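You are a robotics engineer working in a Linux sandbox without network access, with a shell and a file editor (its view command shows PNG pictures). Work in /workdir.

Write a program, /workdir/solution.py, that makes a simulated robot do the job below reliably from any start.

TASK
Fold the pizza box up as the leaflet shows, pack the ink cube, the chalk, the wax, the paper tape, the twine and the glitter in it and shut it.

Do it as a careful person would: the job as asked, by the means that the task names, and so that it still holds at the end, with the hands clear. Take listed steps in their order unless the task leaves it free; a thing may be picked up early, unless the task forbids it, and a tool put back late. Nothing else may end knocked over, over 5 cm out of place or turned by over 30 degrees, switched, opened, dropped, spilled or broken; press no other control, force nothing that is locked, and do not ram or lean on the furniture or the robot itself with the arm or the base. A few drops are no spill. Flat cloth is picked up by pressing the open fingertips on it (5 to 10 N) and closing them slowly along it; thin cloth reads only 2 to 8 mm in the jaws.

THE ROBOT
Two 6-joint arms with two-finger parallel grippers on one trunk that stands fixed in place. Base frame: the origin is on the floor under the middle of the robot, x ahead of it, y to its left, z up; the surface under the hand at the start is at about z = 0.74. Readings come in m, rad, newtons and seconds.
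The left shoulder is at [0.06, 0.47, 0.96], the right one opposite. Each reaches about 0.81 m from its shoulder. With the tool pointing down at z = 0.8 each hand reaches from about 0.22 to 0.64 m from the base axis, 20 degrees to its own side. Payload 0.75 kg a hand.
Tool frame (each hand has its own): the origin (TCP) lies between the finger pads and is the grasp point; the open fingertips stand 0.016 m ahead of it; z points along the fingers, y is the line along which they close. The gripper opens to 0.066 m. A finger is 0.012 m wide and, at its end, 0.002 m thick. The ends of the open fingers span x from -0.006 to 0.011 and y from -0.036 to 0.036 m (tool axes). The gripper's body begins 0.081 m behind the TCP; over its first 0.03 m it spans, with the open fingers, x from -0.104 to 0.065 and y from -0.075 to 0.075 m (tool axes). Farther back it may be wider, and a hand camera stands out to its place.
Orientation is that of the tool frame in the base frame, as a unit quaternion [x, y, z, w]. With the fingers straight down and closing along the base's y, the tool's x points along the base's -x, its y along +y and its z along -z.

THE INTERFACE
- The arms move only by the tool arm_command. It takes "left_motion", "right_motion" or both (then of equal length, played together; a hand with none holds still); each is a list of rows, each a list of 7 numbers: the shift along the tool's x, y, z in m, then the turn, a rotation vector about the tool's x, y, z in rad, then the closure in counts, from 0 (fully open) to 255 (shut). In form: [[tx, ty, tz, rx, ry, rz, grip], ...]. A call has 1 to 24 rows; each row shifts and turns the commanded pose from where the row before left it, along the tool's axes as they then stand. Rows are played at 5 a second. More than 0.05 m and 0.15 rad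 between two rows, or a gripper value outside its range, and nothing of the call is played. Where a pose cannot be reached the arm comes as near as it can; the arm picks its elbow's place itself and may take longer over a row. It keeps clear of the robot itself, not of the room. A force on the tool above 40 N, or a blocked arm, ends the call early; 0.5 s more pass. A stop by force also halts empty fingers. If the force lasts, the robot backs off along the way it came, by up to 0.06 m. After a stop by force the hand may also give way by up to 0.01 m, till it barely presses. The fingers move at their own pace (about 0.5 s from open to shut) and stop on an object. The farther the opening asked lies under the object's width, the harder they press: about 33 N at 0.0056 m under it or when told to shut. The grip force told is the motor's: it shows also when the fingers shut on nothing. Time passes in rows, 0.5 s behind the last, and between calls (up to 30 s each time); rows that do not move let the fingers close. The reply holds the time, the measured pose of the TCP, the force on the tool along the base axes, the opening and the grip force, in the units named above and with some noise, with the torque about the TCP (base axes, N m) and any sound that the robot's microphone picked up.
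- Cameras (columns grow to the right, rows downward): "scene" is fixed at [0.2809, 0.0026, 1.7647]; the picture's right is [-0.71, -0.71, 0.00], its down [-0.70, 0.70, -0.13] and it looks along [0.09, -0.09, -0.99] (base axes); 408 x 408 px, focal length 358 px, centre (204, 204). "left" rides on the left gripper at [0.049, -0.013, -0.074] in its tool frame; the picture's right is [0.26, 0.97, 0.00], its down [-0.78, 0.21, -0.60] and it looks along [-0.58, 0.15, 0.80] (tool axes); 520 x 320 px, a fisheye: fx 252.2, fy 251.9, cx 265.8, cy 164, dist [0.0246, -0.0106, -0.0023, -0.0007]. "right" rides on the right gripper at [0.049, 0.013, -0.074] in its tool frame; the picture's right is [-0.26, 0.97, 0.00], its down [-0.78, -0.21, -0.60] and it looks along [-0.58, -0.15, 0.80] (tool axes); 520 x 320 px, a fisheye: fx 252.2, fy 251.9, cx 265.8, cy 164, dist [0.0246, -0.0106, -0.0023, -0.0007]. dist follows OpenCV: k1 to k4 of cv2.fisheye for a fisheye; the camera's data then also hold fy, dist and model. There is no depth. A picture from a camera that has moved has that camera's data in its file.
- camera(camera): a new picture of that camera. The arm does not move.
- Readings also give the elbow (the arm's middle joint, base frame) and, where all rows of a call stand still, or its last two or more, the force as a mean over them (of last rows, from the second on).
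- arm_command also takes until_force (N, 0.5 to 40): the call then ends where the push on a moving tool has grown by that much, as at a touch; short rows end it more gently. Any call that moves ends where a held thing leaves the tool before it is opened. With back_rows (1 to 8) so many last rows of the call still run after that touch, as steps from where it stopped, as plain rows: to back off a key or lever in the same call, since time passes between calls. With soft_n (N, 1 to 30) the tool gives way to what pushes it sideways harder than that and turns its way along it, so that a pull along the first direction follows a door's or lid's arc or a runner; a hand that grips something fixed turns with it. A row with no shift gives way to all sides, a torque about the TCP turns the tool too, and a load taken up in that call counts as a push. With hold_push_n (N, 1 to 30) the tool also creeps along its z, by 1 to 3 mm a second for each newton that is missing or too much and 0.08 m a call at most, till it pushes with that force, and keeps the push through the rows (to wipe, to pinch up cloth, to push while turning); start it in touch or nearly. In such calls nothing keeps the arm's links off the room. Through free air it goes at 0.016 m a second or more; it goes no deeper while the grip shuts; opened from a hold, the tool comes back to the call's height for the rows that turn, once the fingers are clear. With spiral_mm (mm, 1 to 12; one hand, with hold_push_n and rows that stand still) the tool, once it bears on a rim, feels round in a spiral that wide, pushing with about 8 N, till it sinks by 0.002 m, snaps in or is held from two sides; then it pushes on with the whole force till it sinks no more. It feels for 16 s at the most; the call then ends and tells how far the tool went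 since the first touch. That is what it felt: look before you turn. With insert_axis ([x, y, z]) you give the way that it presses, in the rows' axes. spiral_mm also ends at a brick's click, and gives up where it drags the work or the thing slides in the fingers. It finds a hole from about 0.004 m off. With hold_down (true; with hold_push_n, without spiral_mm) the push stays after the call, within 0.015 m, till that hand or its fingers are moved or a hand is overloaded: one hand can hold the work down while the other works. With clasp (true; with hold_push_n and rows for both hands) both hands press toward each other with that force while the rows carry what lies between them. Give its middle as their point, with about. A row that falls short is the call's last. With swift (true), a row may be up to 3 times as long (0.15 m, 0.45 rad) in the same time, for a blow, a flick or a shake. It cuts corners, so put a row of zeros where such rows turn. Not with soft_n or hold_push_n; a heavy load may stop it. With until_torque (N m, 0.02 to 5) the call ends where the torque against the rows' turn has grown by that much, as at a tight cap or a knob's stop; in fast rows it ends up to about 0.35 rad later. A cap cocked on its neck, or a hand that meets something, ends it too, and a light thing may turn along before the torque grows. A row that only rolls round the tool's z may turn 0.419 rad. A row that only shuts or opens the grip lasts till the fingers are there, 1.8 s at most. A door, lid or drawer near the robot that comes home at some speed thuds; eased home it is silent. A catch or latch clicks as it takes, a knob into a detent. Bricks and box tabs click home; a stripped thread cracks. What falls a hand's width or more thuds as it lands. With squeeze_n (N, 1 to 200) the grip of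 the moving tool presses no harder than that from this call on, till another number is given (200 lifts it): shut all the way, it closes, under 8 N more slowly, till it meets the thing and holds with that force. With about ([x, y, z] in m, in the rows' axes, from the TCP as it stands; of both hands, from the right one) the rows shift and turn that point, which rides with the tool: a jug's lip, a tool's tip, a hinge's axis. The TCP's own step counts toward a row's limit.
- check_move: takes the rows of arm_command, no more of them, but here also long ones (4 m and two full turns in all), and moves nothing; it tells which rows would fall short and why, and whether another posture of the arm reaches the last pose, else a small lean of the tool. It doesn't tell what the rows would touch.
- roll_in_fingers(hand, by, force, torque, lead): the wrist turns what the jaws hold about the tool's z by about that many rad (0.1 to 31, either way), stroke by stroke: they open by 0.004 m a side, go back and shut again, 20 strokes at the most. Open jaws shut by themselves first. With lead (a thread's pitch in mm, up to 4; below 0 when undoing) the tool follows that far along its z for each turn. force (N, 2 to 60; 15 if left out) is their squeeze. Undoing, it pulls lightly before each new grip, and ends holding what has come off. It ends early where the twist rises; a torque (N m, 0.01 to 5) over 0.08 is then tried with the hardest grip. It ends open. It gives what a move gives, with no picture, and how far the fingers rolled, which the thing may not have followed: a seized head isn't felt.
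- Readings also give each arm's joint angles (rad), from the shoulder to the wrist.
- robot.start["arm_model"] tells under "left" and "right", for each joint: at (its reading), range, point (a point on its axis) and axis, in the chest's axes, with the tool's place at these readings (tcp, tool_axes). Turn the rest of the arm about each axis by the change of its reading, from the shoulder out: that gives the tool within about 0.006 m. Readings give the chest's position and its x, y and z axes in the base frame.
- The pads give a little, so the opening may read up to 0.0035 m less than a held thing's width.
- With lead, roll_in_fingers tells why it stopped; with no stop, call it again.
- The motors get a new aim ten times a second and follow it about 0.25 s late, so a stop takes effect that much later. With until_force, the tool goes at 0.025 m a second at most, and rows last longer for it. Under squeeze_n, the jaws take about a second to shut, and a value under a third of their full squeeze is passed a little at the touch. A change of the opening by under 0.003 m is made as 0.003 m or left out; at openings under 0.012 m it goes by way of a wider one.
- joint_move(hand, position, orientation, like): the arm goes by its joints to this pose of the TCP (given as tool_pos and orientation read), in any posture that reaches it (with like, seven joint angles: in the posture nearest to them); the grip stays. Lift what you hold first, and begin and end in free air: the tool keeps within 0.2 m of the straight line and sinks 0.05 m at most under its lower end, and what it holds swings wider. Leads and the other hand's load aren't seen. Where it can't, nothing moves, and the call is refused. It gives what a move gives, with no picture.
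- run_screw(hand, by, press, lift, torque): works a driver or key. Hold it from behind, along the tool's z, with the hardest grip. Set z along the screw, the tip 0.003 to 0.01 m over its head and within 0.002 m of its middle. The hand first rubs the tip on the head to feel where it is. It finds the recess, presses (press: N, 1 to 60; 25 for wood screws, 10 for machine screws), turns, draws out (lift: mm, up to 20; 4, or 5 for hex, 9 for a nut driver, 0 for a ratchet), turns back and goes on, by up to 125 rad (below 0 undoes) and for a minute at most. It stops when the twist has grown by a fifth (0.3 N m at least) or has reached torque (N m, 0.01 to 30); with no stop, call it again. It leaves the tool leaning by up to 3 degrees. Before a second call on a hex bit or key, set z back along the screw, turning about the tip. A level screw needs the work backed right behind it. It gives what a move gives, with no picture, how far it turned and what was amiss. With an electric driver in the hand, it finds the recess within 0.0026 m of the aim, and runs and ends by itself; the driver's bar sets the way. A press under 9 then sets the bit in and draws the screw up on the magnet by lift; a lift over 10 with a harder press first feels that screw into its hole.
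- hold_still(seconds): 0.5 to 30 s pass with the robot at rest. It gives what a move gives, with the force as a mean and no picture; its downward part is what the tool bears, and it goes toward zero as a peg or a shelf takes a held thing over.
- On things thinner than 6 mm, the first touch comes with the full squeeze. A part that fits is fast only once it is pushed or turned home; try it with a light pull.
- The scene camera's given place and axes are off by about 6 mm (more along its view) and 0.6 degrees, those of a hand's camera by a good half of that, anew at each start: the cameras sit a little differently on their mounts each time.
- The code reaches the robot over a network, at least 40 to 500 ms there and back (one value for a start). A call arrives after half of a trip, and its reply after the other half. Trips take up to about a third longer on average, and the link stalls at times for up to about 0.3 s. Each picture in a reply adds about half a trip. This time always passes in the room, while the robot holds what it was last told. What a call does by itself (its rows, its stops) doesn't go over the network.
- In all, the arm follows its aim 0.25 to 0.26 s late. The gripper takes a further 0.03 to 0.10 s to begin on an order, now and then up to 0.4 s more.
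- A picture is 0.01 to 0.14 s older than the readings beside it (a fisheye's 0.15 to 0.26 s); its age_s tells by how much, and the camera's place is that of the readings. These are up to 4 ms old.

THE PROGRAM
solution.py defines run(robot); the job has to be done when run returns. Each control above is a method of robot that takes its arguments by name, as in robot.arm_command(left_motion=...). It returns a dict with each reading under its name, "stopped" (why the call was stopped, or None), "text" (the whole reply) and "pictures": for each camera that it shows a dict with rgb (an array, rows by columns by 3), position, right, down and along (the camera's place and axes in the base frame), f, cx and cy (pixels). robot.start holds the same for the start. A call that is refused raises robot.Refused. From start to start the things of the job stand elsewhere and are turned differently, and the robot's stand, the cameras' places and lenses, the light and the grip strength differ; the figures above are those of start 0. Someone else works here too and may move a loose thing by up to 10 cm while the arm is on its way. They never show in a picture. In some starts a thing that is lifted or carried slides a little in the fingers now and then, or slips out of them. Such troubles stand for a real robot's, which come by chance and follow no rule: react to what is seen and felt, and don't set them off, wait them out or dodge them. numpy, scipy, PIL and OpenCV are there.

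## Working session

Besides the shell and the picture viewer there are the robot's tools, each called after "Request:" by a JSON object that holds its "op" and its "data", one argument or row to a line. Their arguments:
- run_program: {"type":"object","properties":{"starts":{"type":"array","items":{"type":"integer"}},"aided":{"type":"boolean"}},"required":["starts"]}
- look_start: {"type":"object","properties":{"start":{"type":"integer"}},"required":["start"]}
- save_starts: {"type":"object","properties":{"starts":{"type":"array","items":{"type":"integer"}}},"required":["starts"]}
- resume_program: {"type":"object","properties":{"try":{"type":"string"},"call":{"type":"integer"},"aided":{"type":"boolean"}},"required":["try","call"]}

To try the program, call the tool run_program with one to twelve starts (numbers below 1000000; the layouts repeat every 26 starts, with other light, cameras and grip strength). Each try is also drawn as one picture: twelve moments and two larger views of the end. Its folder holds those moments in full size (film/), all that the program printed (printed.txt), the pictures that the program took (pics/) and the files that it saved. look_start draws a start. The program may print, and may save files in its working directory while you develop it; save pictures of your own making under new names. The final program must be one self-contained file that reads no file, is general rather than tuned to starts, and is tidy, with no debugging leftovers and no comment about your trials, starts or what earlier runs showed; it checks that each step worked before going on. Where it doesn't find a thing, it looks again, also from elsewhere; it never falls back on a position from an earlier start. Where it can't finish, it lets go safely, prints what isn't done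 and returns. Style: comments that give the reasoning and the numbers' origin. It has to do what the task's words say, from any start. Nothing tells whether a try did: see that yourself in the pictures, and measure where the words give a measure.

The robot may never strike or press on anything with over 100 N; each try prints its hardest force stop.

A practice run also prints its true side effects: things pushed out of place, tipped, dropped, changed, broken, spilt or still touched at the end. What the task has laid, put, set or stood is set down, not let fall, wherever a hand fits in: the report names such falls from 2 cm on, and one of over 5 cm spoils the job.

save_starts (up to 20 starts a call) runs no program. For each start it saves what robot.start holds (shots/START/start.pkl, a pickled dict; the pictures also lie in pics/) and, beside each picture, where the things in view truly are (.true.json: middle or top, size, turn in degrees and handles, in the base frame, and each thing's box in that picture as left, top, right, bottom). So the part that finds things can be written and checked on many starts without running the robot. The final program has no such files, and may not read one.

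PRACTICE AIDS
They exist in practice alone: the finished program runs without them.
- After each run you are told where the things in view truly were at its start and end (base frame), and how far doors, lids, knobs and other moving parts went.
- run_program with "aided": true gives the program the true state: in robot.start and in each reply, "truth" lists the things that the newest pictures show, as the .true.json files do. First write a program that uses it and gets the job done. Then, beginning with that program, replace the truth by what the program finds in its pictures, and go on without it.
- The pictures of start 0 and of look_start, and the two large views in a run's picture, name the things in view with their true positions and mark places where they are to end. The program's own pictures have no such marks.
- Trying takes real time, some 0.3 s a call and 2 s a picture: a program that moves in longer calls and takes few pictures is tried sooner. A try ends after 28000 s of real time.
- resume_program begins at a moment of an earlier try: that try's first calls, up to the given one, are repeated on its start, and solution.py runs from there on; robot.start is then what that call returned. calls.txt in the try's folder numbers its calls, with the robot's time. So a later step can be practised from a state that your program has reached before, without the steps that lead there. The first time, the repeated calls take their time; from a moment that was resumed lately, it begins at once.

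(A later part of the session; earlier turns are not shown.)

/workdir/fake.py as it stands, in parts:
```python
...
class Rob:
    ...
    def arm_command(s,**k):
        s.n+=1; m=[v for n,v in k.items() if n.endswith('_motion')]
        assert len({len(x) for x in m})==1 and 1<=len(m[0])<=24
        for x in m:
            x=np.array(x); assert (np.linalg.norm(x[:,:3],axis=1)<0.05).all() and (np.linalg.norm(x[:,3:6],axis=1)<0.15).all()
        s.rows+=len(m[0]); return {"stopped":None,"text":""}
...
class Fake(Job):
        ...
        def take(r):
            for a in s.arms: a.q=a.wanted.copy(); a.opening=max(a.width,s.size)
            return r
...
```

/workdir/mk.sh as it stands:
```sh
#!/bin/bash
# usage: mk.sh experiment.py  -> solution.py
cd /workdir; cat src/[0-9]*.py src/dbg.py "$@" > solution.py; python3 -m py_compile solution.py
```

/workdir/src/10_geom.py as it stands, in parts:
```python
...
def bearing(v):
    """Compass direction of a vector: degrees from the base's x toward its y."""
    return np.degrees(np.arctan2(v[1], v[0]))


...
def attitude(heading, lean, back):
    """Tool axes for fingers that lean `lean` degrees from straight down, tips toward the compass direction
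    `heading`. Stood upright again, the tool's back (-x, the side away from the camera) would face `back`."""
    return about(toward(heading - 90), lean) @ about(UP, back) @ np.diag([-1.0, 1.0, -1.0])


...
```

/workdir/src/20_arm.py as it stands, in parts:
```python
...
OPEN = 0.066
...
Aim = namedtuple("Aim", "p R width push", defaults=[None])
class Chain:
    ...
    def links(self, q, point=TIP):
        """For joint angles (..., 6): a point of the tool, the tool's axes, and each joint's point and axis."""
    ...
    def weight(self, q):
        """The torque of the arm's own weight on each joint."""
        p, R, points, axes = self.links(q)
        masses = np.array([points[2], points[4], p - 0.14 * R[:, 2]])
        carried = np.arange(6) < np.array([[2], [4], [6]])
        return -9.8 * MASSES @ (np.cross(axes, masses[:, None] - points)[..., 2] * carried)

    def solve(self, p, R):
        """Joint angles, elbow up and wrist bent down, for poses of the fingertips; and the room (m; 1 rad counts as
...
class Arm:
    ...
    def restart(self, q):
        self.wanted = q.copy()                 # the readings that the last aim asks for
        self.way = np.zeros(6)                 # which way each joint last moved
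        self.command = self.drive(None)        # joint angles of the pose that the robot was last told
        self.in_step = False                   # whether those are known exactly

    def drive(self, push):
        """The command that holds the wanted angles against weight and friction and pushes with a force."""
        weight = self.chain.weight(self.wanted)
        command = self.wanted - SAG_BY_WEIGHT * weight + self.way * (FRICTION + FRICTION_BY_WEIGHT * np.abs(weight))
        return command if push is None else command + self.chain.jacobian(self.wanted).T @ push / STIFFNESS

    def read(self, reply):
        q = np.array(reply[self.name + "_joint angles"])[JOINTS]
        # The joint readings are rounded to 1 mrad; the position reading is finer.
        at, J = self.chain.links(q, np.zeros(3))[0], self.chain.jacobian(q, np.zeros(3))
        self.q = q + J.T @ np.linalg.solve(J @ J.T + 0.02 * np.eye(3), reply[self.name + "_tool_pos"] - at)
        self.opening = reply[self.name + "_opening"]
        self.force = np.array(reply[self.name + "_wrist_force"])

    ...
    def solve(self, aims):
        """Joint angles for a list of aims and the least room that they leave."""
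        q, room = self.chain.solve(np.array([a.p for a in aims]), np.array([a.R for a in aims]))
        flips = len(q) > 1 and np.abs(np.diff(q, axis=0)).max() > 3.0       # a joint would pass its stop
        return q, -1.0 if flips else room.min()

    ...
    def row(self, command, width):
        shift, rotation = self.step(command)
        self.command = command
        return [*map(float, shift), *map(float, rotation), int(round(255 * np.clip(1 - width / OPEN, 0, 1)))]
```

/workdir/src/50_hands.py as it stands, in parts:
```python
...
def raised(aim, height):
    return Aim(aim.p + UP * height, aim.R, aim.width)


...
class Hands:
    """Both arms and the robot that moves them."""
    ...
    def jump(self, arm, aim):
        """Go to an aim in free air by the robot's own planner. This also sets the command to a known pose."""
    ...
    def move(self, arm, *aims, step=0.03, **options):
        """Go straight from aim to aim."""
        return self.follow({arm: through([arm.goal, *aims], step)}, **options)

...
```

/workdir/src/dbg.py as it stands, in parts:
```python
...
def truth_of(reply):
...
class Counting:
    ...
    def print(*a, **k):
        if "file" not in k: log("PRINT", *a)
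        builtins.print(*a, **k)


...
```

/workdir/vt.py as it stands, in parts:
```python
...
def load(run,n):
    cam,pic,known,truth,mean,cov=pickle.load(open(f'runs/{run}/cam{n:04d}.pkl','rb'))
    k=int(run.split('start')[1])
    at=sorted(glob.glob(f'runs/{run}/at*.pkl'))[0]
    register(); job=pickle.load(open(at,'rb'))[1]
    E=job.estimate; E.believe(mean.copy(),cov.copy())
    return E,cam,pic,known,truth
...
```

```bash
cd /workdir && sed -n 205,285p runs/073_start3/log.txt | cut -c1-240
```

```text
      [242] raise_front l [-92.   8.  55.] lag [-1. -2.  3.] F [  7. -14.  -5.] o 48 r [ 7. -8.  5.] lag [ 1. -4. -2.] F [-4. -7. 32.] o 0 | front=48 top=25 fe+=86 be+=84 s-=76 fe-=85 be-=85 [-2.6  0.8 -0.3]
      [243] raise_front l [-92.   8. 105.] lag [-1. -2.  2.] F [ 0.  0. -6.] o 66 | front=48 top=25 fe+=86 be+=84 s-=76 fe-=85 be-=85 [-2.6  0.8 -0.3]
[244] look l ['front', 'top'] True 0.51 err [-0.2  6.3 -1.4] front=48/23 top=25/64 fe+=86/86 be+=84/83 s-=76/77 fe-=85/85 be-=85/86
PRINT raise the front wall: not as it should be yet
[244] WITHDRAW 
      [245] withdraw l [-92.  -2. 108.] lag [-0. -2.  3.] F [-0.  1. -7.] o 66 | front=48 top=25 fe+=86 be+=84 s-=76 fe-=85 be-=85 [-0.2  6.3 -1.4]
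      [247] withdraw r [  7. -13.   5.] lag [-0. -0.  1.] F [-1.  0. -3.] o 0 | front=48 top=25 s+=62 be+=84 s-=76 fe-=85 be-=85 [-0.2  6.3 -1.4]
      [248] withdraw r [ 10. -25.  63.] lag [-2.  1. -2.] F [ 7.  6. -8.] o 0 | front=48 top=25 s+=62 be+=84 s-=76 fe-=85 be-=85 [-0.2  6.3 -1.4]
[254] survey [379. -59. -21.] 0.92 [-2.4 -1.1 -0. ] boards 2 leaflet [[636.0, -245.0], [721.0, 237.0]] ink c:0.69/3 chalk:0.74/3 wax:0.40/5 paper:0.60/3 twine:0.81/4 glitt:0.77/2 6.1s
[256] look r ['front', 'top'] True 0.77 err [-2.1 -1.1 -0. ] front=48/30 top=25/56 s+=62/80 fe+=86/86 s-=76/77 fe-=85/85 be-=85/86
[256] plan front left 1.06 st=15 sw=15 flip=1 up= end=88 [379. -59. -21.] [array([ 6., -5.,  6.])] 1.4s
      [258] travel r [ 18. -43.  49.] lag [-1.  0. -2.] F [-0.  2.  4.] o 0 | front=48 top=25 be+=84 s-=76 fe-=85 be-=85 [-2.1 -1.1 -0. ]
[259] look r [] False 0.49 err [-2.1 -1.1 -0. ] front=48/30 top=25/56 be+=84/83 s-=76/77 fe-=85/85 be-=85/86
      [260] hold r [ 5. -3.  5.] lag [-1.  2. -1.] F [-3. -2. 29.] o 0 | front=48 top=25 s+=62 be+=84 s-=76 fe-=85 be-=85 [-2.1 -1.1 -0. ]
      [261] travel l [-127.    6.   47.] lag [-3. -4.  3.] F [-6. 10.  2.] o 66 | front=48 top=25 fe+=86 s-=76 fe-=85 be-=85 [-2.1 -1.1 -0. ]
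[263] look l [] False 0.00 err [-2.1 -1.1 -0. ] front=48/30 top=25/56 fe+=86/86 be+=84/83 s-=76/77 fe-=85/85 be-=85/86
PRINT raise the front wall: the left hand does not make out the box
[263] WITHDRAW 
      [264] withdraw l [-130.    3.   49.] lag [-3. -3.  2.] F [-1.  0. -7.] o 66 | front=48 top=25 fe+=86 be+=84 s-=76 fe-=84 be-=85 [-2.1 -1.1 -0. ]
      [266] withdraw r [ 5. -1.  6.] lag [0. 2. 1.] F [-4. -5.  6.] o 0 | front=48 top=25 s+=62 be+=84 s-=76 fe-=84 be-=85 [-3.1 -3.1 -0. ]
      [267] withdraw r [  8. -15.  62.] lag [-1.  1. -3.] F [ 7.  6. -8.] o 0 | front=48 top=25 fe+=86 be+=84 s-=76 fe-=84 be-=85 [-3.1 -2.1 -0. ]
[273] survey [379. -58. -21.] 0.93 [-3.3 -0.7  0. ] boards 2 leaflet [[635.0, -245.0], [720.0, 235.0]] ink c:0.67/2 chalk:0.73/4 wax:0.36/5 paper:0.59/3 twine:0.81/4 glitt:0.78/2 5.8s
[275] look r ['front', 'top'] True 0.80 err [-3.1 -1.1  0.1] front=48/31 top=25/54 s+=62/80 fe+=86/86 s-=76/77 fe-=84/85 be-=85/86
== [275] t=726 cpu=102 roll the front wall over and lock it
[275] plan front left 0.62 st=55 sw=15 flip=1 up= end=90 [379. -58. -21.] [array([ 10., -30.,   4.]), array([-46., -11.,  44.])] 1.3s
      [276] travel r [ 17. -56.  55.] lag [-1.  1. -2.] F [1. 0. 4.] o 0 | front=48 top=25 be+=84 s-=76 fe-=84 be-=85 [-3.1 -1.1  0.1]
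[277] look r [] True 0.73 err [-3.3 -1.3  0.1] front=48/31 top=25/54 be+=84/83 s-=76/77 fe-=84/85 be-=85/86
      [278] hold r [  8. -29.   0.] lag [-2.  1. -3.] F [ 2. -0. 27.] o 0 | front=48 top=25 be+=84 s-=76 fe-=84 be-=85 [-3.3 -1.3  0.1]
      [279] travel l [-128.   48.   94.] lag [-3. -2.  1.] F [-6.  9.  2.] o 0 | front=48 top=25 fe+=86 s-=76 fe-=84 be-=85 [-3.3 -1.3  0.1]
[281] look l [] False 0.44 err [-3.3 -1.3  0.1] front=48/31 top=25/54 fe+=86/86 be+=84/83 s-=76/77 fe-=84/85
PRINT roll the front wall over and lock it: the left hand does not make out the box
[281] WITHDRAW 
      [282] withdraw l [-131.   47.   96.] lag [-3. -2.  2.] F [  7. -12.  -4.] o 0 | front=48 top=25 fe+=86 be+=84 s-=76 fe-=84 [-3.3 -1.3  0.1]
      [284] withdraw r [  9. -27.   1.] lag [1. 2. 1.] F [-1. -3.  7.] o 0 | front=48 top=25 s+=62 be+=84 s-=76 fe-=84 [-4.3 -4.3  0.1]
      [285] withdraw r [  9. -38.  60.] lag [-1.  0. -3.] F [ 8.  7. -7.] o 0 | front=48 top=25 s+=62 be+=84 s-=76 fe-=84 [-4.3 -3.3  0.1]
[289] survey [379. -56. -21.] 0.91 [-3.7 -1.4 -0. ] boards 2 leaflet [[635.0, -245.0], [720.0, 236.0]] ink c:0.68/3 chalk:0.73/3 wax:0.39/6 paper:0.59/3 twine:0.81/3 glitt:0.77/2 6.1s
      [290] travel r [-84. -31.  94.] lag [-2.  2. -1.] F [-2. -5.  3.] o 66 | front=48 top=25 s+=62 fe+=86 s-=76 fe-=84 be-=85 [-3.7 -1.4 -0. ]
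[291] look r ['front', 'top', 'inner'] True 0.67 err [-3.7 -1.9  0.1] front=48/39 top=25/18 inner=1/38 s+=62/80 fe+=86/86 s-=76/77 fe-=84/85 be-=85/86
[291] plan front left 0.63 st=55 sw=15 flip=1 up= end=90 [379. -57. -21.] [array([ 10., -30.,   4.]), array([-46., -11.,  44.])] 1.3s
      [292] travel r [ 19. -56.  55.] lag [ 2.  1. -2.] F [1. 1. 5.] o 0 | front=48 top=25 be+=84 s-=76 fe-=84 be-=85 [-3.7 -1.9  0.1]
[293] look r [] True 0.71 err [-3.8 -1.9  0.1] front=48/39 top=25/18 inner=1/38 be+=84/83 s-=76/77 fe-=84/85 be-=85/86
      [294] hold r [ 10. -29.   0.] lag [ 0.  1. -4.] F [ 2.  1. 23.] o 0 | front=48 top=25 be+=84 s-=76 fe-=84 be-=85 [-2.8 -1.9  0.1]
      [295] travel l [-123.   47.  101.] lag [-3. -3.  1.] F [-5.  9.  2.] o 0 | front=48 top=25 fe+=86 s-=76 fe-=84 be-=85 [-2.8 -1.9  0.1]
[297] look l [] True 0.52 err [-2.3 -2.1  0. ] front=48/40 top=25/18 inner=1/37 fe+=86/86 be+=84/83 s-=76/77 fe-=84/85
      [298] roll_front l [-121.   47.   61.] lag [-1. -3.  1.] F [ 2. -2.  5.] o 0 | front=48 top=25 fe+=86 be+=84 s-=76 fe-=84 [-2.3 -2.1  0. ]
      [299] roll_front l [-81.  49.  67.] lag [-1. -1.  1.] F [  8. -12.  -4.] o 8 r [  9. -30.   0.] lag [-1.  0. -3.] F [ 9.  9. 18.] o 0 | front=74 top=30 inner=2 s+=62 fe+=86 s-=76 fe-=84 [-2.3 -1.1  0. ]
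      [300] roll_front l [-70.  49.  56.] lag [-2. -1.  3.] F [ 1. -2.  7.] o 44 r [  9. -30.   0.] lag [-1.  0. -4.] F [ 9.  7. 19.] o 0 | front=91 top=40 inner=6 s+=64 fe+=104 s-=76 fe-=98 [-2.3 -1.1  0. ]
      [301] roll_front l [-66.  49.  49.] lag [-2. -1.  1.] F [-6.  8. 10.] o 44 r [  9. -30.   0.] lag [-1.  0. -4.] F [ 5.  6. 18.] o 0 | front=94 top=44 inner=12 s+=66 fe+=112 s-=76 fe-=104 [-2.3 -1.1  0. ]
      [302] roll_front l [-63.  48.  44.] lag [-2. -2.  2.] F [-6.  8. 14.] o 44 r [ 10. -31.   0.] lag [-0. -1. -4.] F [ 7.  5. 18.] o 0 | front=94 top=42 inner=30 s+=69 fe+=117 s-=77 fe-=104 [-2.3 -0.1  0. ]
      [303] roll_front l [-62.  48.  42.] lag [-2. -2.  6.] F [-8. 13. 19.] o 44 r [ 10. -31.   0.] lag [-0. -1. -4.] F [ 7.  6. 20.] o 0 | front=94 top=46 inner=31 s+=71 fe+=120 s-=78 fe-=106 [-2.3 -0.1  1. ]
      [304] roll_front l [-60.  48.  41.] lag [-1. -2. 11.] F [-8. 14. 24.] o 42 r [ 10. -31.   0.] lag [-0. -1. -4.] F [ 0.  2. 21.] o 0 | front=94 top=47 inner=32 s+=73 fe+=123 s-=78 fe-=107 [-2.3 -0.1  1. ]
      [305] roll_front l [-58.  48.  43.] lag [ 2. -2. 16.] F [-8. 15. 24.] o 36 r [ 10. -31.   0.] lag [-0. -1. -4.] F [ 5.  6. 20.] o 0 | front=94 top=48 inner=34 s+=74 fe+=125 s-=79 fe-=108 [-2.3 -0.1  1. ]
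      [306] roll_front l [-55.  48.  45.] lag [ 6. -2. 20.] F [-8. 15. 22.] o 30 r [ 10. -31.   0.] lag [-0. -1. -4.] F [ 2.  4. 20.] o 0 | front=94 top=48 inner=36 s+=76 fe+=127 s-=79 fe-=109 [-2.3 -0.1  1. ]
      [307] roll_front l [-52.  47.  47.] lag [14. -3. 27.] F [-8. 15. 24.] o 23 r [ 10. -31.   0.] lag [-0. -1. -4.] F [ 3.  2. 20.] o 0 | front=94 top=50 inner=38 s+=78 fe+=128 s-=80 fe-=110 [-2.3 -0.1  1. ]
      [308] let_go r [ 16. -56.  53.] lag [-1.  1. -4.] F [ 7.  7. -7.] o 0 | front=94 top=52 inner=35 s+=79 fe+=129 s-=81 fe-=111 [-2.3  0.9  1. ]
      [311] travel r [-48. -10.  62.] lag [-2.  1. -1.] F [-2. -5.  3.] o 0 | front=93 top=64 inner=24 s+=82 fe+=132 be+=84 s-=83 fe-=113 [-2.3  0.9  1. ]
      [312] latch r [-49.  -9.  44.] lag [-3.  2.  1.] F [-3. -6.  8.] o 0 | front=92 top=66 inner=22 s+=82 fe+=132 be+=84 s-=84 fe-=113 [-2.3  1.9  1. ]
      [313] latch r [-49.  -9.  43.] lag [-2.  2. -0.] F [-1. -3. 14.] o 0 | front=92 top=69 inner=20 s+=83 fe+=133 be+=84 s-=84 fe-=114 [-2.3  1.9  1. ]
      [314] latch r [-49.  -9.  42.] lag [-3.  2. -2.] F [-1.  1. 18.] o 0 | front=92 top=72 inner=17 s+=84 fe+=134 be+=84 s-=85 fe-=114 [-2.3  1.9  1. ]
      [315] latch r [-49.  -9.  42.] lag [-2.  2. -2.] F [-0.  2. 27.] o 0 | front=92 top=74 inner=15 s+=85 fe+=134 be+=84 s-=86 fe-=114 [-2.3  1.9  1. ]
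      [316] latch r [-49.  -9.  41.] lag [-2.  1. -2.] F [-1.  2. 29.] o 0 | front=92 top=77 inner=13 s+=87 fe+=136 be+=84 s-=87 fe-=115 [-2.3  2.9  1. ]
      [317] latch r [-49. -10.  41.] lag [-2.  1. -3.] F [ 2.  6. 30.] o 0 | front=92 top=81 inner=10 s+=88 fe+=137 be+=84 s-=88 fe-=116 [-2.3  2.9  1. ]
      [318] latch r [-48. -10.  40.] lag [-1.  0. -4.] F [ 3.  4. 33.] o 0 | front=92 top=86 inner=5 s+=90 fe+=139 be+=84 s-=89 fe-=117 [-2.3  3.9  1. ]
   !! call 319 arm_command stopped: stopped in row 3 (right hand): the force on the tool passed its limit at 42 N (the readings are from after the stop); the commanded pose is now the me
PRINT roll the front wall over and lock it: the move was stopped: stopped in row 3 (right hand): the force on the tool passed its limit at 42 N (the readings are from after the stop); the commanded pose is now the measured one
[319] WITHDRAW 
      [320] withdraw l [-50.  38.  73.] lag [ 7. -6. 28.] F [-0. -1. -6.] o 0 | front=91 top=77 inner=15 s+=87 fe+=128 be+=84 s-=90 fe-=94 [-3.3  2.9  1. ]
      [321] withdraw l [-52.  47. 137.] lag [ 6. -3. 28.] F [ 0. -1. -7.] o 0 | front=91 top=75 inner=17 s+=86 fe+=126 be+=84 s-=88 fe-=92 [-4.3  2.9  1. ]
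      [322] withdraw r [-50.  -9.  43.] lag [-1.  0.  1.] F [-0.  3. -4.] o 0 | front=88 top=71 inner=22 s+=84 fe+=121 be+=84 s-=87 fe-=90 [-4.3  2.9  1. ]
      [323] withdraw r [-57. -23.  96.] lag [ 0. -0. -3.] F [ 4.  8. -8.] o 0 | front=74 top=69 inner=24 s+=79 fe+=92 be+=84 s-=81 fe-=86 [4.7 7.9 1. ]
[329] watch: MOVED [372. -70. -20.] [-1.1 -1.1  0.2]
[330] survey [372. -70. -20.] 0.77 [-1.1 -1.1  0.2] boards 2 leaflet [[636.0, -246.0], [721.0, 235.0]] ink c:0.69/3 chalk:0.73/4 wax:0.37/6 paper:0.52/2 twine:0.80/4 glitt:0.75/3 6.4s
      [331] travel r [-84. -32.  95.] lag [-1.  1.  0.] F [-4. -8.  2.] o 66 | front=54 top=47 inner=16 s+=77 fe+=86 s-=78 fe-=85 be-=85 [-1.1 -1.1  0.2]
[332] look r ['front', 'top', 'inner'] True 0.63 err [-0.9 -1.1  0.3] front=54/53 top=47/30 inner=16/10 s+=77/80 fe+=86/86 s-=78/77 fe-=85/85 be-=85/86
[332] plan front left 0.86 st=55 sw=15 flip=1 up= end=90 [372. -70. -20.] [array([ 10., -30.,   4.]), array([-47., -11.,  42.])] 1.3s
      [333] travel r [ 17. -59.  56.] lag [ 1. -1. -1.] F [-1.  0.  3.] o 0 | front=54 top=47 inner=16 be+=84 s-=78 fe-=85 be-=85 [-0.9 -1.1  0.3]
[334] look r [] True 0.83 err [-0.9 -0.9  0.2] front=54/54 top=47/30 inner=16/10 be+=84/83 s-=78/77 fe-=85/85 be-=85/86
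      [335] hold r [  9. -30.   2.] lag [-1.  0. -2.] F [ 4.  3. 23.] o 0 | front=54 top=47 inner=16 be+=84 s-=78 fe-=85 be-=85 [-0.9 -0.9  0.2]
      [336] travel l [-107.   45.  134.] lag [ 4. -5. 27.] F [-7. 10. -1.] o 0 | front=54 top=47 inner=16 be+=84 s-=78 fe-=85 be-=85 [-0.9 -0.9  0.2]
[338] look l [] True 0.77 err [-0.9 -0.9  0.2] front=54/54 top=47/25 inner=16/4 s+=77/80 be+=84/83 s-=78/77 fe-=85/85
      [339] roll_front l [-108.   47.   90.] lag [ 7. -3. 26.] F [ 2. -2.  4.] o 0 | front=54 top=47 inner=16 fe+=86 be+=84 s-=78 fe-=85 [-0.9 -0.9  0.2]
```

```bash
cd /workdir && ls ex | tail -5 && cat > ex/k.py <<'EOF'


def run(robot):
    H = Hands(robot); rng = np.random.default_rng(0); data = []
    c = np.array(truth_of(robot.start)["box"][:3])
    for arm in H.arms.values():
        H.jump(arm, Aim(np.array([0.28, arm.side * 0.5, 0.95]), attitude(0, 0, 0), OPEN))
    for arm in H.arms.values():
        for lean, roll in ((15, 0), (45, 90)):
            away = bearing(c - arm.chain.shoulder)
            aim = Aim(np.array([c[0], c[1], 0.745]), attitude(away, lean, away + roll * arm.side), 0.0)
            H.jump(arm, raised(aim, 0.09))
            H.move(arm, raised(aim, 0.02), rest=1); H.move(arm, aim, step=0.004)
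            for k in range(12):
                f = np.array([*rng.uniform(-3, 3, 2), -rng.uniform(5, 13)])
                cmd = arm.drive(f) + rng.uniform(-0.006, 0.006, 6)
                try:
                    r = H.take(robot.arm_command(**{arm.name + "_motion": [arm.row(cmd, 0.0)] + [arm.row(cmd, 0.0)] * 3}))
                except robot.Refused as e:
                    print(e); break
                if r["stopped"] or "out of reach" in r["text"]:
                    print(r["text"]); arm.restart(arm.q); break
                p, _, pts, axes = arm.chain.links(arm.q, np.zeros(3))
                tau = -(np.cross(axes, p - pts) @ arm.force + axes @ np.array(r[arm.name + "_torque"]))
                data.append((arm.side, lean, cmd - arm.q, tau, arm.chain.weight(arm.q), arm.force, f))
            H.move(arm, raised(aim, 0.09))
        H.jump(arm, Aim(np.array([0.28, arm.side * 0.5, 0.95]), attitude(0, 0, 0), OPEN))
    pickle.dump(data, open("k.pkl", "wb"))
EOF
./mk.sh ex/k.py
```

```text
g5.py
g6.py
g7.py
p1.py
s1.py
```

Request:
{"op": "run_program", "data": {
  "starts": [0,5,7],
  "aided": true
}}

```text
start 0: the program crashed; ended at 31 s after 19 calls; force stops 0; side effects: none; picture: runs/074_start0/film.png
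truly, at the start (base frame, m): pizza box middle [0.36, -0.014, 0.741], turned -94.0 degrees; ink cube middle [0.562, 0.249, 0.757], turned 103.0 degrees; pizza box inside top [0.361, -0.014, 0.743], turned -94.0 degrees; chalk middle [0.491, 0.226, 0.757], turned 108.0 degrees; wax middle [0.42, 0.203, 0.757], turned 113.0 degrees; paper tape middle [0.436, -0.245, 0.757], turned 116.0 degrees; twine middle [0.372, -0.283, 0.757], turned 121.0 degrees; glitter middle [0.307, -0.321, 0.757], turned 126.0 degrees; pizza box right side middle [0.353, -0.12, 0.741], turned to 0.0 degrees (shut 90.0, open 0.0); pizza box right back ear middle [0.441, -0.125, 0.741], turned to 0.0 degrees (shut 90.0, open 0.0); second narrow board middle [0.372, -0.283, 0.744], turned 121.0 degrees; pizza box right front ear middle [0.263, -0.114, 0.741], turned to 0.0 degrees (shut 90.0, open 0.0); pizza box right lid wing middle [0.528, -0.121, 0.741], turned to 0.0 degrees (shut 90.0, open 0.0); pizza box back wall middle [0.448, -0.02, 0.741], turned to -0.0 degrees (shut 90.0, open 0.0); pizza box left side middle [0.366, 0.092, 0.741], turned to 0.0 degrees (shut 90.0, open 0.0); pizza box left front ear middle [0.277, 0.097, 0.741], turned to 0.0 degrees (shut 90.0, open 0.0)
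truly, at the end (base frame, m): pizza box middle [0.359, -0.012, 0.742], turned -94.0 degrees; ink cube middle [0.562, 0.249, 0.757], turned 103.0 degrees; pizza box inside top [0.361, -0.012, 0.743], turned -94.0 degrees; chalk middle [0.491, 0.226, 0.757], turned 108.0 degrees; wax middle [0.42, 0.203, 0.757], turned 113.0 degrees; paper tape middle [0.436, -0.245, 0.757], turned 116.0 degrees; twine middle [0.372, -0.283, 0.757], turned 121.0 degrees; glitter middle [0.307, -0.321, 0.757], turned 126.0 degrees; pizza box back wall middle [0.448, -0.018, 0.742], turned to 0.0 degrees (shut 90.0, open 0.0); pizza box front wall middle [0.271, -0.006, 0.742], turned to 0.0 degrees (shut 90.0, open 0.0); pizza box left side middle [0.366, 0.094, 0.742], turned to 0.1 degrees (shut 90.0, open 0.0); pizza box wall top middle [0.248, -0.005, 0.742], turned to -0.0 degrees (shut 90.0, open 0.0); pizza box right side middle [0.352, -0.118, 0.742], turned to 0.0 degrees (shut 90.0, open 0.0); pizza box left back ear middle [0.454, 0.088, 0.742], turned to 0.1 degrees (shut 90.0, open 0.0); pizza box left front ear middle [0.276, 0.099, 0.742], turned to 0.0 degrees (shut 90.0, open 0.0); pizza box inner wall middle [0.225, -0.003, 0.742], turned to -0.0 degrees (shut 90.0, open 0.0)
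truly, parts that move: pizza box right side turns from 90 (shut) to 0 (open) degrees: 0 at the start, 0 to 0 on the way, 0 at the end; pizza box right back ear turns from 90 (shut) to 0 (open) degrees: 0 at the start, 0 to 0 on the way, 0 at the end; pizza box right front ear turns from 90 (shut) to 0 (open) degrees: 0 at the start, 0 to 0 on the way, 0 at the end; pizza box right lid wing turns from 90 (shut) to 0 (open) degrees: 0 at the start, 0 to 0 on the way, 0 at the end; pizza box back wall turns from 90 (shut) to 0 (open) degrees: -0 at the start, -0 to 0.1 on the way, 0 at the end; pizza box left side turns from 90 (shut) to 0 (open) degrees: 0 at the start, 0 to 0.1 on the way, 0.1 at the end; pizza box left front ear turns from 90 (shut) to 0 (open) degrees: 0 at the start, 0 to 0 on the way, 0 at the end; pizza box front wall turns from 90 (shut) to 0 (open) degrees: -0 at the start, -0 to -0 on the way, 0 at the end
Traceback (most recent call last):
  File "solution.py", line 2422, in run
    H.move(arm, raised(aim, 0.02), rest=1); H.move(arm, aim, step=0.004)
    ~~~~~~^^^^^^^^^^^^^^^^^^^^^^^^^^^^^^^^
  File "solution.py", line 1064, in move
    return self.follow({arm: through([arm.goal, *aims], step)}, **options)
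           ~~~~~~~~~~~^^^^^^^^^^^^^^^^^^^^^^^^^^^^^^^^^^^^^^^^^^^^^^^^^^^^
  File "solution.py", line 1035, in follow
    commands = {arm: arm.commands(aims) for arm, aims in paths.items()}
                     ~~~~~~~~~~~~^^^^^^
  File "solution.py", line 215, in commands
    raise Failed(f"the {self.name} hand cannot reach {np.round(aims[-1].p, 3)}")
<run_path>.Failed: the left hand cannot reach [ 0.4 -0.   0.8]

start 5: the program crashed; ended at 34 s after 19 calls; force stops 0; side effects: none; picture: runs/074_start5/film.png
truly, at the start (base frame, m): pizza box middle [0.363, -0.042, 0.741], turned -59.0 degrees; ink cube middle [0.357, 0.234, 0.757], turned -58.0 degrees; pizza box inside top [0.364, -0.041, 0.743], turned -59.0 degrees; chalk middle [0.417, 0.28, 0.757], turned -53.0 degrees; wax middle [0.476, 0.325, 0.757], turned -48.0 degrees; paper tape middle [0.494, -0.257, 0.757], turned 99.0 degrees; twine middle [0.421, -0.275, 0.757], turned 104.0 degrees; glitter middle [0.349, -0.293, 0.757], turned 109.0 degrees; second narrow board middle [0.421, -0.275, 0.744], turned 104.0 degrees; pizza box right side middle [0.418, -0.133, 0.741], turned to 0.0 degrees (shut 90.0, open 0.0); pizza box right front ear middle [0.341, -0.179, 0.741], turned to 0.0 degrees (shut 90.0, open 0.0); pizza box left back ear middle [0.383, 0.094, 0.741], turned to 0.0 degrees (shut 90.0, open 0.0); pizza box left lid wing middle [0.462, 0.131, 0.741], turned to 0.0 degrees (shut 90.0, open 0.0); pizza box right back ear middle [0.493, -0.086, 0.741], turned to 0.0 degrees (shut 90.0, open 0.0); first narrow board middle [0.417, 0.28, 0.744], turned -53.0 degrees; pizza box left side middle [0.308, 0.049, 0.741], turned to 0.0 degrees (shut 90.0, open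 0.0)
truly, at the end (base frame, m): pizza box middle [0.362, -0.04, 0.741], turned -59.0 degrees; ink cube middle [0.357, 0.234, 0.757], turned -58.0 degrees; pizza box inside top [0.364, -0.039, 0.743], turned -59.0 degrees; chalk middle [0.417, 0.28, 0.757], turned -53.0 degrees; wax middle [0.476, 0.325, 0.757], turned -48.0 degrees; paper tape middle [0.494, -0.257, 0.757], turned 99.0 degrees; twine middle [0.421, -0.275, 0.757], turned 104.0 degrees; glitter middle [0.349, -0.293, 0.757], turned 109.0 degrees; pizza box back wall middle [0.438, 0.006, 0.742], turned to 0.0 degrees (shut 90.0, open 0.0); pizza box front wall middle [0.287, -0.086, 0.742], turned to 0.0 degrees (shut 90.0, open 0.0); pizza box left side middle [0.307, 0.051, 0.742], turned to 0.1 degrees (shut 90.0, open 0.0); pizza box wall top middle [0.267, -0.098, 0.742], turned to -0.0 degrees (shut 90.0, open 0.0); pizza box right side middle [0.418, -0.13, 0.742], turned to 0.1 degrees (shut 90.0, open 0.0); pizza box left back ear middle [0.383, 0.097, 0.742], turned to 0.1 degrees (shut 90.0, open 0.0); pizza box left front ear middle [0.231, 0.004, 0.742], turned to 0.0 degrees (shut 90.0, open 0.0); pizza box inner wall middle [0.248, -0.109, 0.742], turned to -0.0 degrees (shut 90.0, open 0.0)
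truly, parts that move: pizza box right side turns from 90 (shut) to 0 (open) degrees: 0 at the start, 0 to 0.1 on the way, 0.1 at the end; pizza box right front ear turns from 90 (shut) to 0 (open) degrees: 0 at the start, 0 to 0 on the way, 0 at the end; pizza box left back ear turns from 90 (shut) to 0 (open) degrees: 0 at the start, 0 to 0.1 on the way, 0.1 at the end; pizza box left lid wing turns from 90 (shut) to 0 (open) degrees: 0 at the start, 0 to 0 on the way, 0 at the end; pizza box right back ear turns from 90 (shut) to 0 (open) degrees: 0 at the start, 0 to 0 on the way, 0 at the end; pizza box left side turns from 90 (shut) to 0 (open) degrees: 0 at the start, 0 to 0.1 on the way, 0.1 at the end; pizza box front wall turns from 90 (shut) to 0 (open) degrees: -0 at the start, -0 to -0 on the way, 0 at the end; pizza box wall top turns from 90 (shut) to 0 (open) degrees: -0 at the start, -0 to -0 on the way, -0 at the end
Traceback (most recent call last):
  File "solution.py", line 2422, in run
    H.move(arm, raised(aim, 0.02), rest=1); H.move(arm, aim, step=0.004)
    ~~~~~~^^^^^^^^^^^^^^^^^^^^^^^^^^^^^^^^
  File "solution.py", line 1064, in move
    return self.follow({arm: through([arm.goal, *aims], step)}, **options)
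           ~~~~~~~~~~~^^^^^^^^^^^^^^^^^^^^^^^^^^^^^^^^^^^^^^^^^^^^^^^^^^^^
  File "solution.py", line 1035, in follow
    commands = {arm: arm.commands(aims) for arm, aims in paths.items()}
                     ~~~~~~~~~~~~^^^^^^
  File "solution.py", line 215, in commands
    raise Failed(f"the {self.name} hand cannot reach {np.round(aims[-1].p, 3)}")
<run_path>.Failed: the left hand cannot reach [ 0.4 -0.   0.8]

start 7: the program crashed; ended at 30 s after 19 calls; force stops 0; side effects: none; picture: runs/074_start7/film.png
truly, at the start (base frame, m): pizza box middle [0.312, -0.066, 0.741], turned -53.0 degrees; ink cube middle [0.336, 0.292, 0.757], turned 167.0 degrees; pizza box inside top [0.313, -0.065, 0.743], turned -53.0 degrees; chalk middle [0.326, 0.217, 0.757], turned 172.0 degrees; wax middle [0.316, 0.143, 0.757], turned 177.0 degrees; paper tape middle [0.32, -0.401, 0.757], turned -37.0 degrees; twine middle [0.36, -0.337, 0.757], turned -32.0 degrees; glitter middle [0.4, -0.274, 0.757], turned -27.0 degrees; pizza box right side middle [0.376, -0.151, 0.741], turned to 0.0 degrees (shut 90.0, open 0.0); pizza box right front ear middle [0.304, -0.204, 0.741], turned to 0.0 degrees (shut 90.0, open 0.0); second narrow board middle [0.36, -0.337, 0.744], turned -32.0 degrees; pizza box right back ear middle [0.446, -0.098, 0.741], turned to 0.0 degrees (shut 90.0, open 0.0); pizza box front wall middle [0.241, -0.119, 0.741], turned to -0.0 degrees (shut 90.0, open 0.0); pizza box wall top middle [0.223, -0.133, 0.741], turned to -0.0 degrees (shut 90.0, open 0.0); pizza box inner wall middle [0.205, -0.146, 0.741], turned to 0.0 degrees (shut 90.0, open 0.0); pizza box back wall middle [0.383, -0.012, 0.741], turned to -0.0 degrees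 (shut 90.0, open 0.0)
truly, at the end (base frame, m): pizza box middle [0.311, -0.064, 0.742], turned -53.0 degrees; ink cube middle [0.336, 0.292, 0.757], turned 167.0 degrees; pizza box inside top [0.313, -0.063, 0.743], turned -53.0 degrees; chalk middle [0.326, 0.217, 0.757], turned 172.0 degrees; wax middle [0.316, 0.143, 0.757], turned 177.0 degrees; paper tape middle [0.32, -0.401, 0.757], turned -37.0 degrees; twine middle [0.36, -0.337, 0.757], turned -32.0 degrees; glitter middle [0.4, -0.274, 0.757], turned -27.0 degrees; pizza box front wall middle [0.24, -0.117, 0.742], turned to 0.0 degrees (shut 90.0, open 0.0); pizza box left side middle [0.248, 0.021, 0.742], turned to 0.1 degrees (shut 90.0, open 0.0); pizza box back wall middle [0.383, -0.011, 0.742], turned to -0.0 degrees (shut 90.0, open 0.0); pizza box wall top middle [0.222, -0.131, 0.742], turned to -0.0 degrees (shut 90.0, open 0.0); pizza box right side middle [0.375, -0.149, 0.742], turned to 0.1 degrees (shut 90.0, open 0.0); pizza box left front ear middle [0.176, -0.033, 0.742], turned to 0.0 degrees (shut 90.0, open 0.0); pizza box inner wall middle [0.204, -0.144, 0.742], turned to -0.0 degrees (shut 90.0, open 0.0); pizza box left back ear middle [0.319, 0.074, 0.742], turned to 0.1 degrees (shut 90.0, open 0.0)
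truly, parts that move: pizza box right side turns from 90 (shut) to 0 (open) degrees: 0 at the start, 0 to 0.1 on the way, 0.1 at the end; pizza box right front ear turns from 90 (shut) to 0 (open) degrees: 0 at the start, 0 to 0 on the way, 0 at the end; pizza box right back ear turns from 90 (shut) to 0 (open) degrees: 0 at the start, 0 to 0.1 on the way, 0.1 at the end; pizza box front wall turns from 90 (shut) to 0 (open) degrees: -0 at the start, -0 to -0 on the way, 0 at the end; pizza box wall top turns from 90 (shut) to 0 (open) degrees: -0 at the start, -0 to -0 on the way, -0 at the end; pizza box inner wall turns from 90 (shut) to 0 (open) degrees: 0 at the start, 0 to 0 on the way, -0 at the end; pizza box back wall turns from 90 (shut) to 0 (open) degrees: -0 at the start, -0 to 0.1 on the way, -0 at the end; pizza box left side turns from 90 (shut) to 0 (open) degrees: 0 at the start, 0 to 0.1 on the way, 0.1 at the end
Traceback (most recent call last):
  File "solution.py", line 2422, in run
    H.move(arm, raised(aim, 0.02), rest=1); H.move(arm, aim, step=0.004)
    ~~~~~~^^^^^^^^^^^^^^^^^^^^^^^^^^^^^^^^
  File "solution.py", line 1064, in move
    return self.follow({arm: through([arm.goal, *aims], step)}, **options)
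           ~~~~~~~~~~~^^^^^^^^^^^^^^^^^^^^^^^^^^^^^^^^^^^^^^^^^^^^^^^^^^^^
  File "solution.py", line 1035, in follow
    commands = {arm: arm.commands(aims) for arm, aims in paths.items()}
                     ~~~~~~~~~~~~^^^^^^
  File "solution.py", line 215, in commands
    raise Failed(f"the {self.name} hand cannot reach {np.round(aims[-1].p, 3)}")
<run_path>.Failed: the left hand cannot reach [ 0.3 -0.1  0.8]
```

```bash
cd /workdir && sed -i 's/((15, 0), (45, 90))/((10, 0), (32, 70))/' ex/k.py && python3 - <<'EOF'
s=open('/workdir/ex/k.py').read()
s=s.replace("            H.jump(arm, raised(aim, 0.09))\n","            if arm.solve([aim, raised(aim, 0.09)])[1] < 0.003: continue\n            H.jump(arm, raised(aim, 0.09))\n")
s=s.replace("np.array([c[0], c[1], 0.745])","np.array([c[0], c[1] + 0.05 * arm.side, 0.745])")
open('/workdir/ex/k.py','w').write(s)
EOF
./mk.sh ex/k.py
```

```text
(no output)
```

Request:
{"op": "run_program", "data": {
  "starts": [0,5],
  "aided": true
}}

```text
start 0: the program ran to its end; ended at 58 s after 36 calls; force stops 0; side effects: none; picture: runs/075_start0/film.png
truly, at the start (base frame, m): pizza box middle [0.36, -0.014, 0.741], turned -94.0 degrees; ink cube middle [0.562, 0.249, 0.757], turned 103.0 degrees; pizza box inside top [0.361, -0.014, 0.743], turned -94.0 degrees; chalk middle [0.491, 0.226, 0.757], turned 108.0 degrees; wax middle [0.42, 0.203, 0.757], turned 113.0 degrees; paper tape middle [0.436, -0.245, 0.757], turned 116.0 degrees; twine middle [0.372, -0.283, 0.757], turned 121.0 degrees; glitter middle [0.307, -0.321, 0.757], turned 126.0 degrees; pizza box right side middle [0.353, -0.12, 0.741], turned to 0.0 degrees (shut 90.0, open 0.0); pizza box right back ear middle [0.441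, -0.125, 0.741], turned to 0.0 degrees (shut 90.0, open 0.0); second narrow board middle [0.372, -0.283, 0.744], turned 121.0 degrees; pizza box right front ear middle [0.263, -0.114, 0.741], turned to 0.0 degrees (shut 90.0, open 0.0); pizza box right lid wing middle [0.528, -0.121, 0.741], turned to 0.0 degrees (shut 90.0, open 0.0); pizza box back wall middle [0.448, -0.02, 0.741], turned to -0.0 degrees (shut 90.0, open 0.0); pizza box left side middle [0.366, 0.092, 0.741], turned to 0.0 degrees (shut 90.0, open 0.0); pizza box left front ear middle [0.277, 0.097, 0.741], turned to 0.0 degrees (shut 90.0, open 0.0)
truly, at the end (base frame, m): pizza box middle [0.357, -0.015, 0.742], turned -93.0 degrees; ink cube middle [0.562, 0.249, 0.757], turned 103.0 degrees; pizza box inside top [0.358, -0.015, 0.743], turned -93.0 degrees; chalk middle [0.491, 0.226, 0.757], turned 108.0 degrees; wax middle [0.42, 0.203, 0.757], turned 113.0 degrees; paper tape middle [0.436, -0.245, 0.757], turned 116.0 degrees; twine middle [0.372, -0.283, 0.757], turned 121.0 degrees; glitter middle [0.307, -0.321, 0.757], turned 126.0 degrees; second narrow board middle [0.372, -0.283, 0.744], turned 121.0 degrees; first narrow board middle [0.491, 0.226, 0.744], turned 108.0 degrees; yellow gift box middle [0.57, 0.768, 0.774], turned -81.0 degrees; pizza box right side middle [0.35, -0.121, 0.742], turned to 0.1 degrees (shut 90.0, open 0.0); pizza box right front ear middle [0.26, -0.115, 0.742], turned to 0.0 degrees (shut 90.0, open 0.0)
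truly, parts that move: pizza box right side turns from 90 (shut) to 0 (open) degrees: 0 at the start, 0 to 0.1 on the way, 0.1 at the end; pizza box right back ear turns from 90 (shut) to 0 (open) degrees: 0 at the start, 0 to 0.1 on the way, 0.1 at the end; pizza box right front ear turns from 90 (shut) to 0 (open) degrees: 0 at the start, 0 to 0 on the way, 0 at the end; pizza box right lid wing turns from 90 (shut) to 0 (open) degrees: 0 at the start, 0 to 0 on the way, 0 at the end; pizza box back wall turns from 90 (shut) to 0 (open) degrees: -0 at the start, -0 to 0.1 on the way, 0 at the end; pizza box left side turns from 90 (shut) to 0 (open) degrees: 0 at the start, 0 to 0.1 on the way, 0.1 at the end; pizza box left front ear turns from 90 (shut) to 0 (open) degrees: 0 at the start, 0 to 0 on the way, 0 at the end; pizza box front wall turns from 90 (shut) to 0 (open) degrees: -0 at the start, -0 to -0 on the way, 0 at the end

start 5: the program ran to its end; ended at 64 s after 36 calls; force stops 0; side effects: none; picture: runs/075_start5/film.png
truly, at the start (base frame, m): pizza box middle [0.363, -0.042, 0.741], turned -59.0 degrees; ink cube middle [0.357, 0.234, 0.757], turned -58.0 degrees; pizza box inside top [0.364, -0.041, 0.743], turned -59.0 degrees; chalk middle [0.417, 0.28, 0.757], turned -53.0 degrees; wax middle [0.476, 0.325, 0.757], turned -48.0 degrees; paper tape middle [0.494, -0.257, 0.757], turned 99.0 degrees; twine middle [0.421, -0.275, 0.757], turned 104.0 degrees; glitter middle [0.349, -0.293, 0.757], turned 109.0 degrees; second narrow board middle [0.421, -0.275, 0.744], turned 104.0 degrees; pizza box right side middle [0.418, -0.133, 0.741], turned to 0.0 degrees (shut 90.0, open 0.0); pizza box right front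 ear middle [0.341, -0.179, 0.741], turned to 0.0 degrees (shut 90.0, open 0.0); pizza box left back ear middle [0.383, 0.094, 0.741], turned to 0.0 degrees (shut 90.0, open 0.0); pizza box left lid wing middle [0.462, 0.131, 0.741], turned to 0.0 degrees (shut 90.0, open 0.0); pizza box right back ear middle [0.493, -0.086, 0.741], turned to 0.0 degrees (shut 90.0, open 0.0); first narrow board middle [0.417, 0.28, 0.744], turned -53.0 degrees; pizza box left side middle [0.308, 0.049, 0.741], turned to 0.0 degrees (shut 90.0, open 0.0)
truly, at the end (base frame, m): pizza box middle [0.361, -0.042, 0.741], turned -59.0 degrees; ink cube middle [0.357, 0.234, 0.757], turned -58.0 degrees; pizza box inside top [0.362, -0.041, 0.743], turned -59.0 degrees; chalk middle [0.417, 0.28, 0.757], turned -53.0 degrees; wax middle [0.476, 0.325, 0.757], turned -48.0 degrees; paper tape middle [0.494, -0.257, 0.757], turned 99.0 degrees; twine middle [0.421, -0.275, 0.757], turned 104.0 degrees; glitter middle [0.349, -0.293, 0.757], turned 109.0 degrees; first narrow board middle [0.417, 0.28, 0.744], turned -53.0 degrees; second narrow board middle [0.421, -0.275, 0.744], turned 104.0 degrees; pizza box right front ear middle [0.339, -0.18, 0.742], turned to 0.0 degrees (shut 90.0, open 0.0); yellow gift box middle [0.57, 0.768, 0.774], turned -81.0 degrees; pizza box right side middle [0.416, -0.133, 0.742], turned to 0.1 degrees (shut 90.0, open 0.0); pizza box inner wall middle [0.246, -0.112, 0.742], turned to -0.0 degrees (shut 90.0, open 0.0)
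truly, parts that move: pizza box right side turns from 90 (shut) to 0 (open) degrees: 0 at the start, 0 to 0.1 on the way, 0.1 at the end; pizza box right front ear turns from 90 (shut) to 0 (open) degrees: 0 at the start, 0 to 0 on the way, 0 at the end; pizza box left back ear turns from 90 (shut) to 0 (open) degrees: 0 at the start, 0 to 0.1 on the way, 0.1 at the end; pizza box left lid wing turns from 90 (shut) to 0 (open) degrees: 0 at the start, 0 to 0 on the way, 0 at the end; pizza box right back ear turns from 90 (shut) to 0 (open) degrees: 0 at the start, 0 to 0.1 on the way, 0.1 at the end; pizza box left side turns from 90 (shut) to 0 (open) degrees: 0 at the start, 0 to 0.1 on the way, 0.1 at the end; pizza box front wall turns from 90 (shut) to 0 (open) degrees: -0 at the start, -0 to -0 on the way, 0 at the end; pizza box wall top turns from 90 (shut) to 0 (open) degrees: -0 at the start, -0 to -0 on the way, -0 at the end
```

```bash
cd /workdir && python3 - <<'EOF'
import pickle,numpy as np
np.set_printoptions(precision=2,suppress=True,linewidth=200)
for r in ("075_start0","075_start5"):
    D=pickle.load(open(f'runs/{r}/k.pkl','rb'))
    print(r,len(D),sorted({(d[0],d[1]) for d in D}))
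    for side in (1,-1):
        d=[x for x in D if x[0]==side]
        if not d: continue
        dq=np.array([x[2] for x in d]);tau=np.array([x[3] for x in d]);w=np.array([x[4] for x in d])
        for j in range(6):
            A=np.c_[dq[:,j],np.ones(len(d))]
            c,res,_,_=np.linalg.lstsq(A,tau[:,j],rcond=None)
            print(side,j,"K %.1f"%c[0],"off %.2f"%c[1],"rms %.3f"%np.sqrt(np.mean((A@c-tau[:,j])**2)),"std tau %.2f"%tau[:,j].std(),"w %.2f"%w[:,j].mean(), "dq",dq[:,j].mean().round(4))
        print(np.array([np.r_[x[5],x[6]] for x in d]))
EOF
```

```text
075_start0 24 [(-1, 10), (1, 10)]
1 0 K 74.8 off 0.03 rms 0.298 std tau 0.82 w 0.00 dq -0.0069
1 1 K 263.8 off 4.44 rms 0.930 std tau 2.86 w 10.26 dq 0.02
1 2 K 239.4 off 1.96 rms 2.484 std tau 3.04 w 4.34 dq 0.0127
1 3 K 51.5 off -0.09 rms 0.109 std tau 0.34 w -0.01 dq -0.0033
1 4 K 140.3 off -0.08 rms 0.791 std tau 1.44 w 0.09 dq 0.0044
1 5 K 11.6 off -0.03 rms 0.077 std tau 0.09 w -0.00 dq -0.003
[[ -5.3    6.4   14.7    0.82  -1.38  -5.33]
 [ -1.2   -2.6    8.7    2.61   1.9   -5.02]
 [ -1.1    5.1   11.1   -1.2   -0.46  -5.23]
 [  2.8   -8.9   16.9    2.89   1.11 -10.2 ]
 [  1.8   -5.1   21.5   -0.08   2.34 -12.47]
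 [ -5.2    5.2   22.     2.34  -1.64  -9.99]
 [  2.     0.9   18.9   -0.98  -2.1   -8.6 ]
 [  1.2   -3.5   24.7    0.48  -1.21 -10.38]
 [  7.6  -13.6   20.3   -0.36   2.73  -9.  ]
 [ -2.7    2.9   24.8   -0.02   0.18 -11.29]
 [ -2.4   -3.4   16.     2.56   2.81  -5.12]
 [ -9.3   11.8   24.1    1.93  -0.12  -6.86]]
-1 0 K 67.3 off 0.11 rms 0.231 std tau 1.04 w 0.00 dq -0.0012
-1 1 K 272.1 off 4.86 rms 1.091 std tau 1.98 w 9.79 dq 0.0195
-1 2 K 230.0 off 3.00 rms 1.470 std tau 2.26 w 4.15 dq 0.0123
-1 3 K 54.8 off -0.00 rms 0.151 std tau 0.36 w -0.01 dq -0.0007
-1 4 K 111.8 off 0.22 rms 0.725 std tau 0.97 w 0.09 dq 0.0059
-1 5 K 14.8 off 0.04 rms 0.067 std tau 0.09 w -0.00 dq -0.0033
[[  3.9    2.2   25.2   -2.76   1.39  -9.91]
 [  6.7    3.7   16.1   -2.6    2.05  -5.53]
 [  1.9    8.7   16.8    2.33  -1.64  -6.  ]
 [  0.1   -3.1   22.5   -0.52   1.91 -10.01]
 [  0.6   -1.7   18.5   -0.56   2.46  -5.34]
 [  2.7    4.2   20.3    0.92  -1.36 -10.62]
 [  3.6    1.4   22.7   -0.07   2.86 -11.21]
 [ -4.9   -3.8   16.9    2.97  -1.1   -6.46]
 [ -2.5    0.6   15.9    2.16  -1.52  -6.13]
 [  5.     9.2   19.4    0.47  -1.84  -9.21]
 [ -5.9   -4.4   17.9    2.87   0.54  -7.56]
 [  4.7    3.4   24.4   -2.57  -0.   -10.95]]
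075_start5 24 [(-1, 10), (1, 10)]
1 0 K 78.8 off 0.11 rms 0.175 std tau 0.88 w 0.00 dq -0.0078
1 1 K 275.2 off 4.79 rms 1.672 std tau 3.27 w 10.77 dq 0.0223
1 2 K 388.3 off 1.28 rms 1.824 std tau 3.58 w 4.57 dq 0.0127
1 3 K 43.5 off -0.04 rms 0.118 std tau 0.31 w -0.01 dq -0.0056
1 4 K 201.2 off -0.43 rms 0.729 std tau 1.68 w 0.09 dq 0.0072
1 5 K 9.9 off -0.05 rms 0.056 std tau 0.07 w -0.00 dq -0.0012
[[ -4.5    5.8   15.6    0.82  -1.38  -5.33]
 [  1.9   -8.4   11.     2.61   1.9   -5.02]
 [  4.    -3.9   15.7   -1.2   -0.46  -5.23]
 [ -6.4    5.2   20.5    2.89   1.11 -10.2 ]
 [  6.6  -12.8   27.7   -0.08   2.34 -12.47]
 [  1.5   -5.4   23.5    2.34  -1.64  -9.99]
 [ -2.3    7.3   17.2   -0.98  -2.1   -8.6 ]
 [ -4.3    4.8   20.2    0.48  -1.21 -10.38]
 [  8.5  -14.6   18.6   -0.36   2.73  -9.  ]
 [  4.5   -6.3   25.6   -0.02   0.18 -11.29]
 [ -1.    -5.9   15.2    2.56   2.81  -5.12]
 [ -6.2    8.3   19.2    1.93  -0.12  -6.86]]
-1 0 K 67.0 off -0.14 rms 0.232 std tau 0.96 w 0.00 dq 0.0007
-1 1 K 226.9 off 4.65 rms 0.860 std tau 1.66 w 9.38 dq 0.0165
-1 2 K 259.7 off 1.03 rms 1.466 std tau 2.34 w 3.95 dq 0.0123
-1 3 K 32.6 off -0.06 rms 0.155 std tau 0.31 w -0.01 dq 0.0005
-1 4 K 148.5 off 0.37 rms 0.703 std tau 1.14 w 0.09 dq 0.0008
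-1 5 K 6.9 off 0.01 rms 0.073 std tau 0.08 w -0.00 dq 0.0001
[[  0.1   -3.1   21.1   -2.76   1.39  -9.91]
 [  6.2    3.    15.1   -2.6    2.05  -5.53]
 [  0.2    3.5   14.1    2.33  -1.64  -6.  ]
 [  2.3    0.    17.8   -0.52   1.91 -10.01]
 [  0.4   -2.    11.1   -0.56   2.46  -5.34]
 [  1.5    3.9   17.6    0.92  -1.36 -10.62]
 [ -1.6   -4.7   19.9   -0.07   2.86 -11.21]
 [ -7.2   -4.5   17.2    2.97  -1.1   -6.46]
 [ -3.9   -0.7   15.     2.16  -1.52  -6.13]
 [  4.5    8.5   18.3    0.47  -1.84  -9.21]
 [-10.8   -9.8   21.9    2.87   0.54  -7.56]
 [  2.2    1.7   21.9   -2.57  -0.   -10.95]]
```

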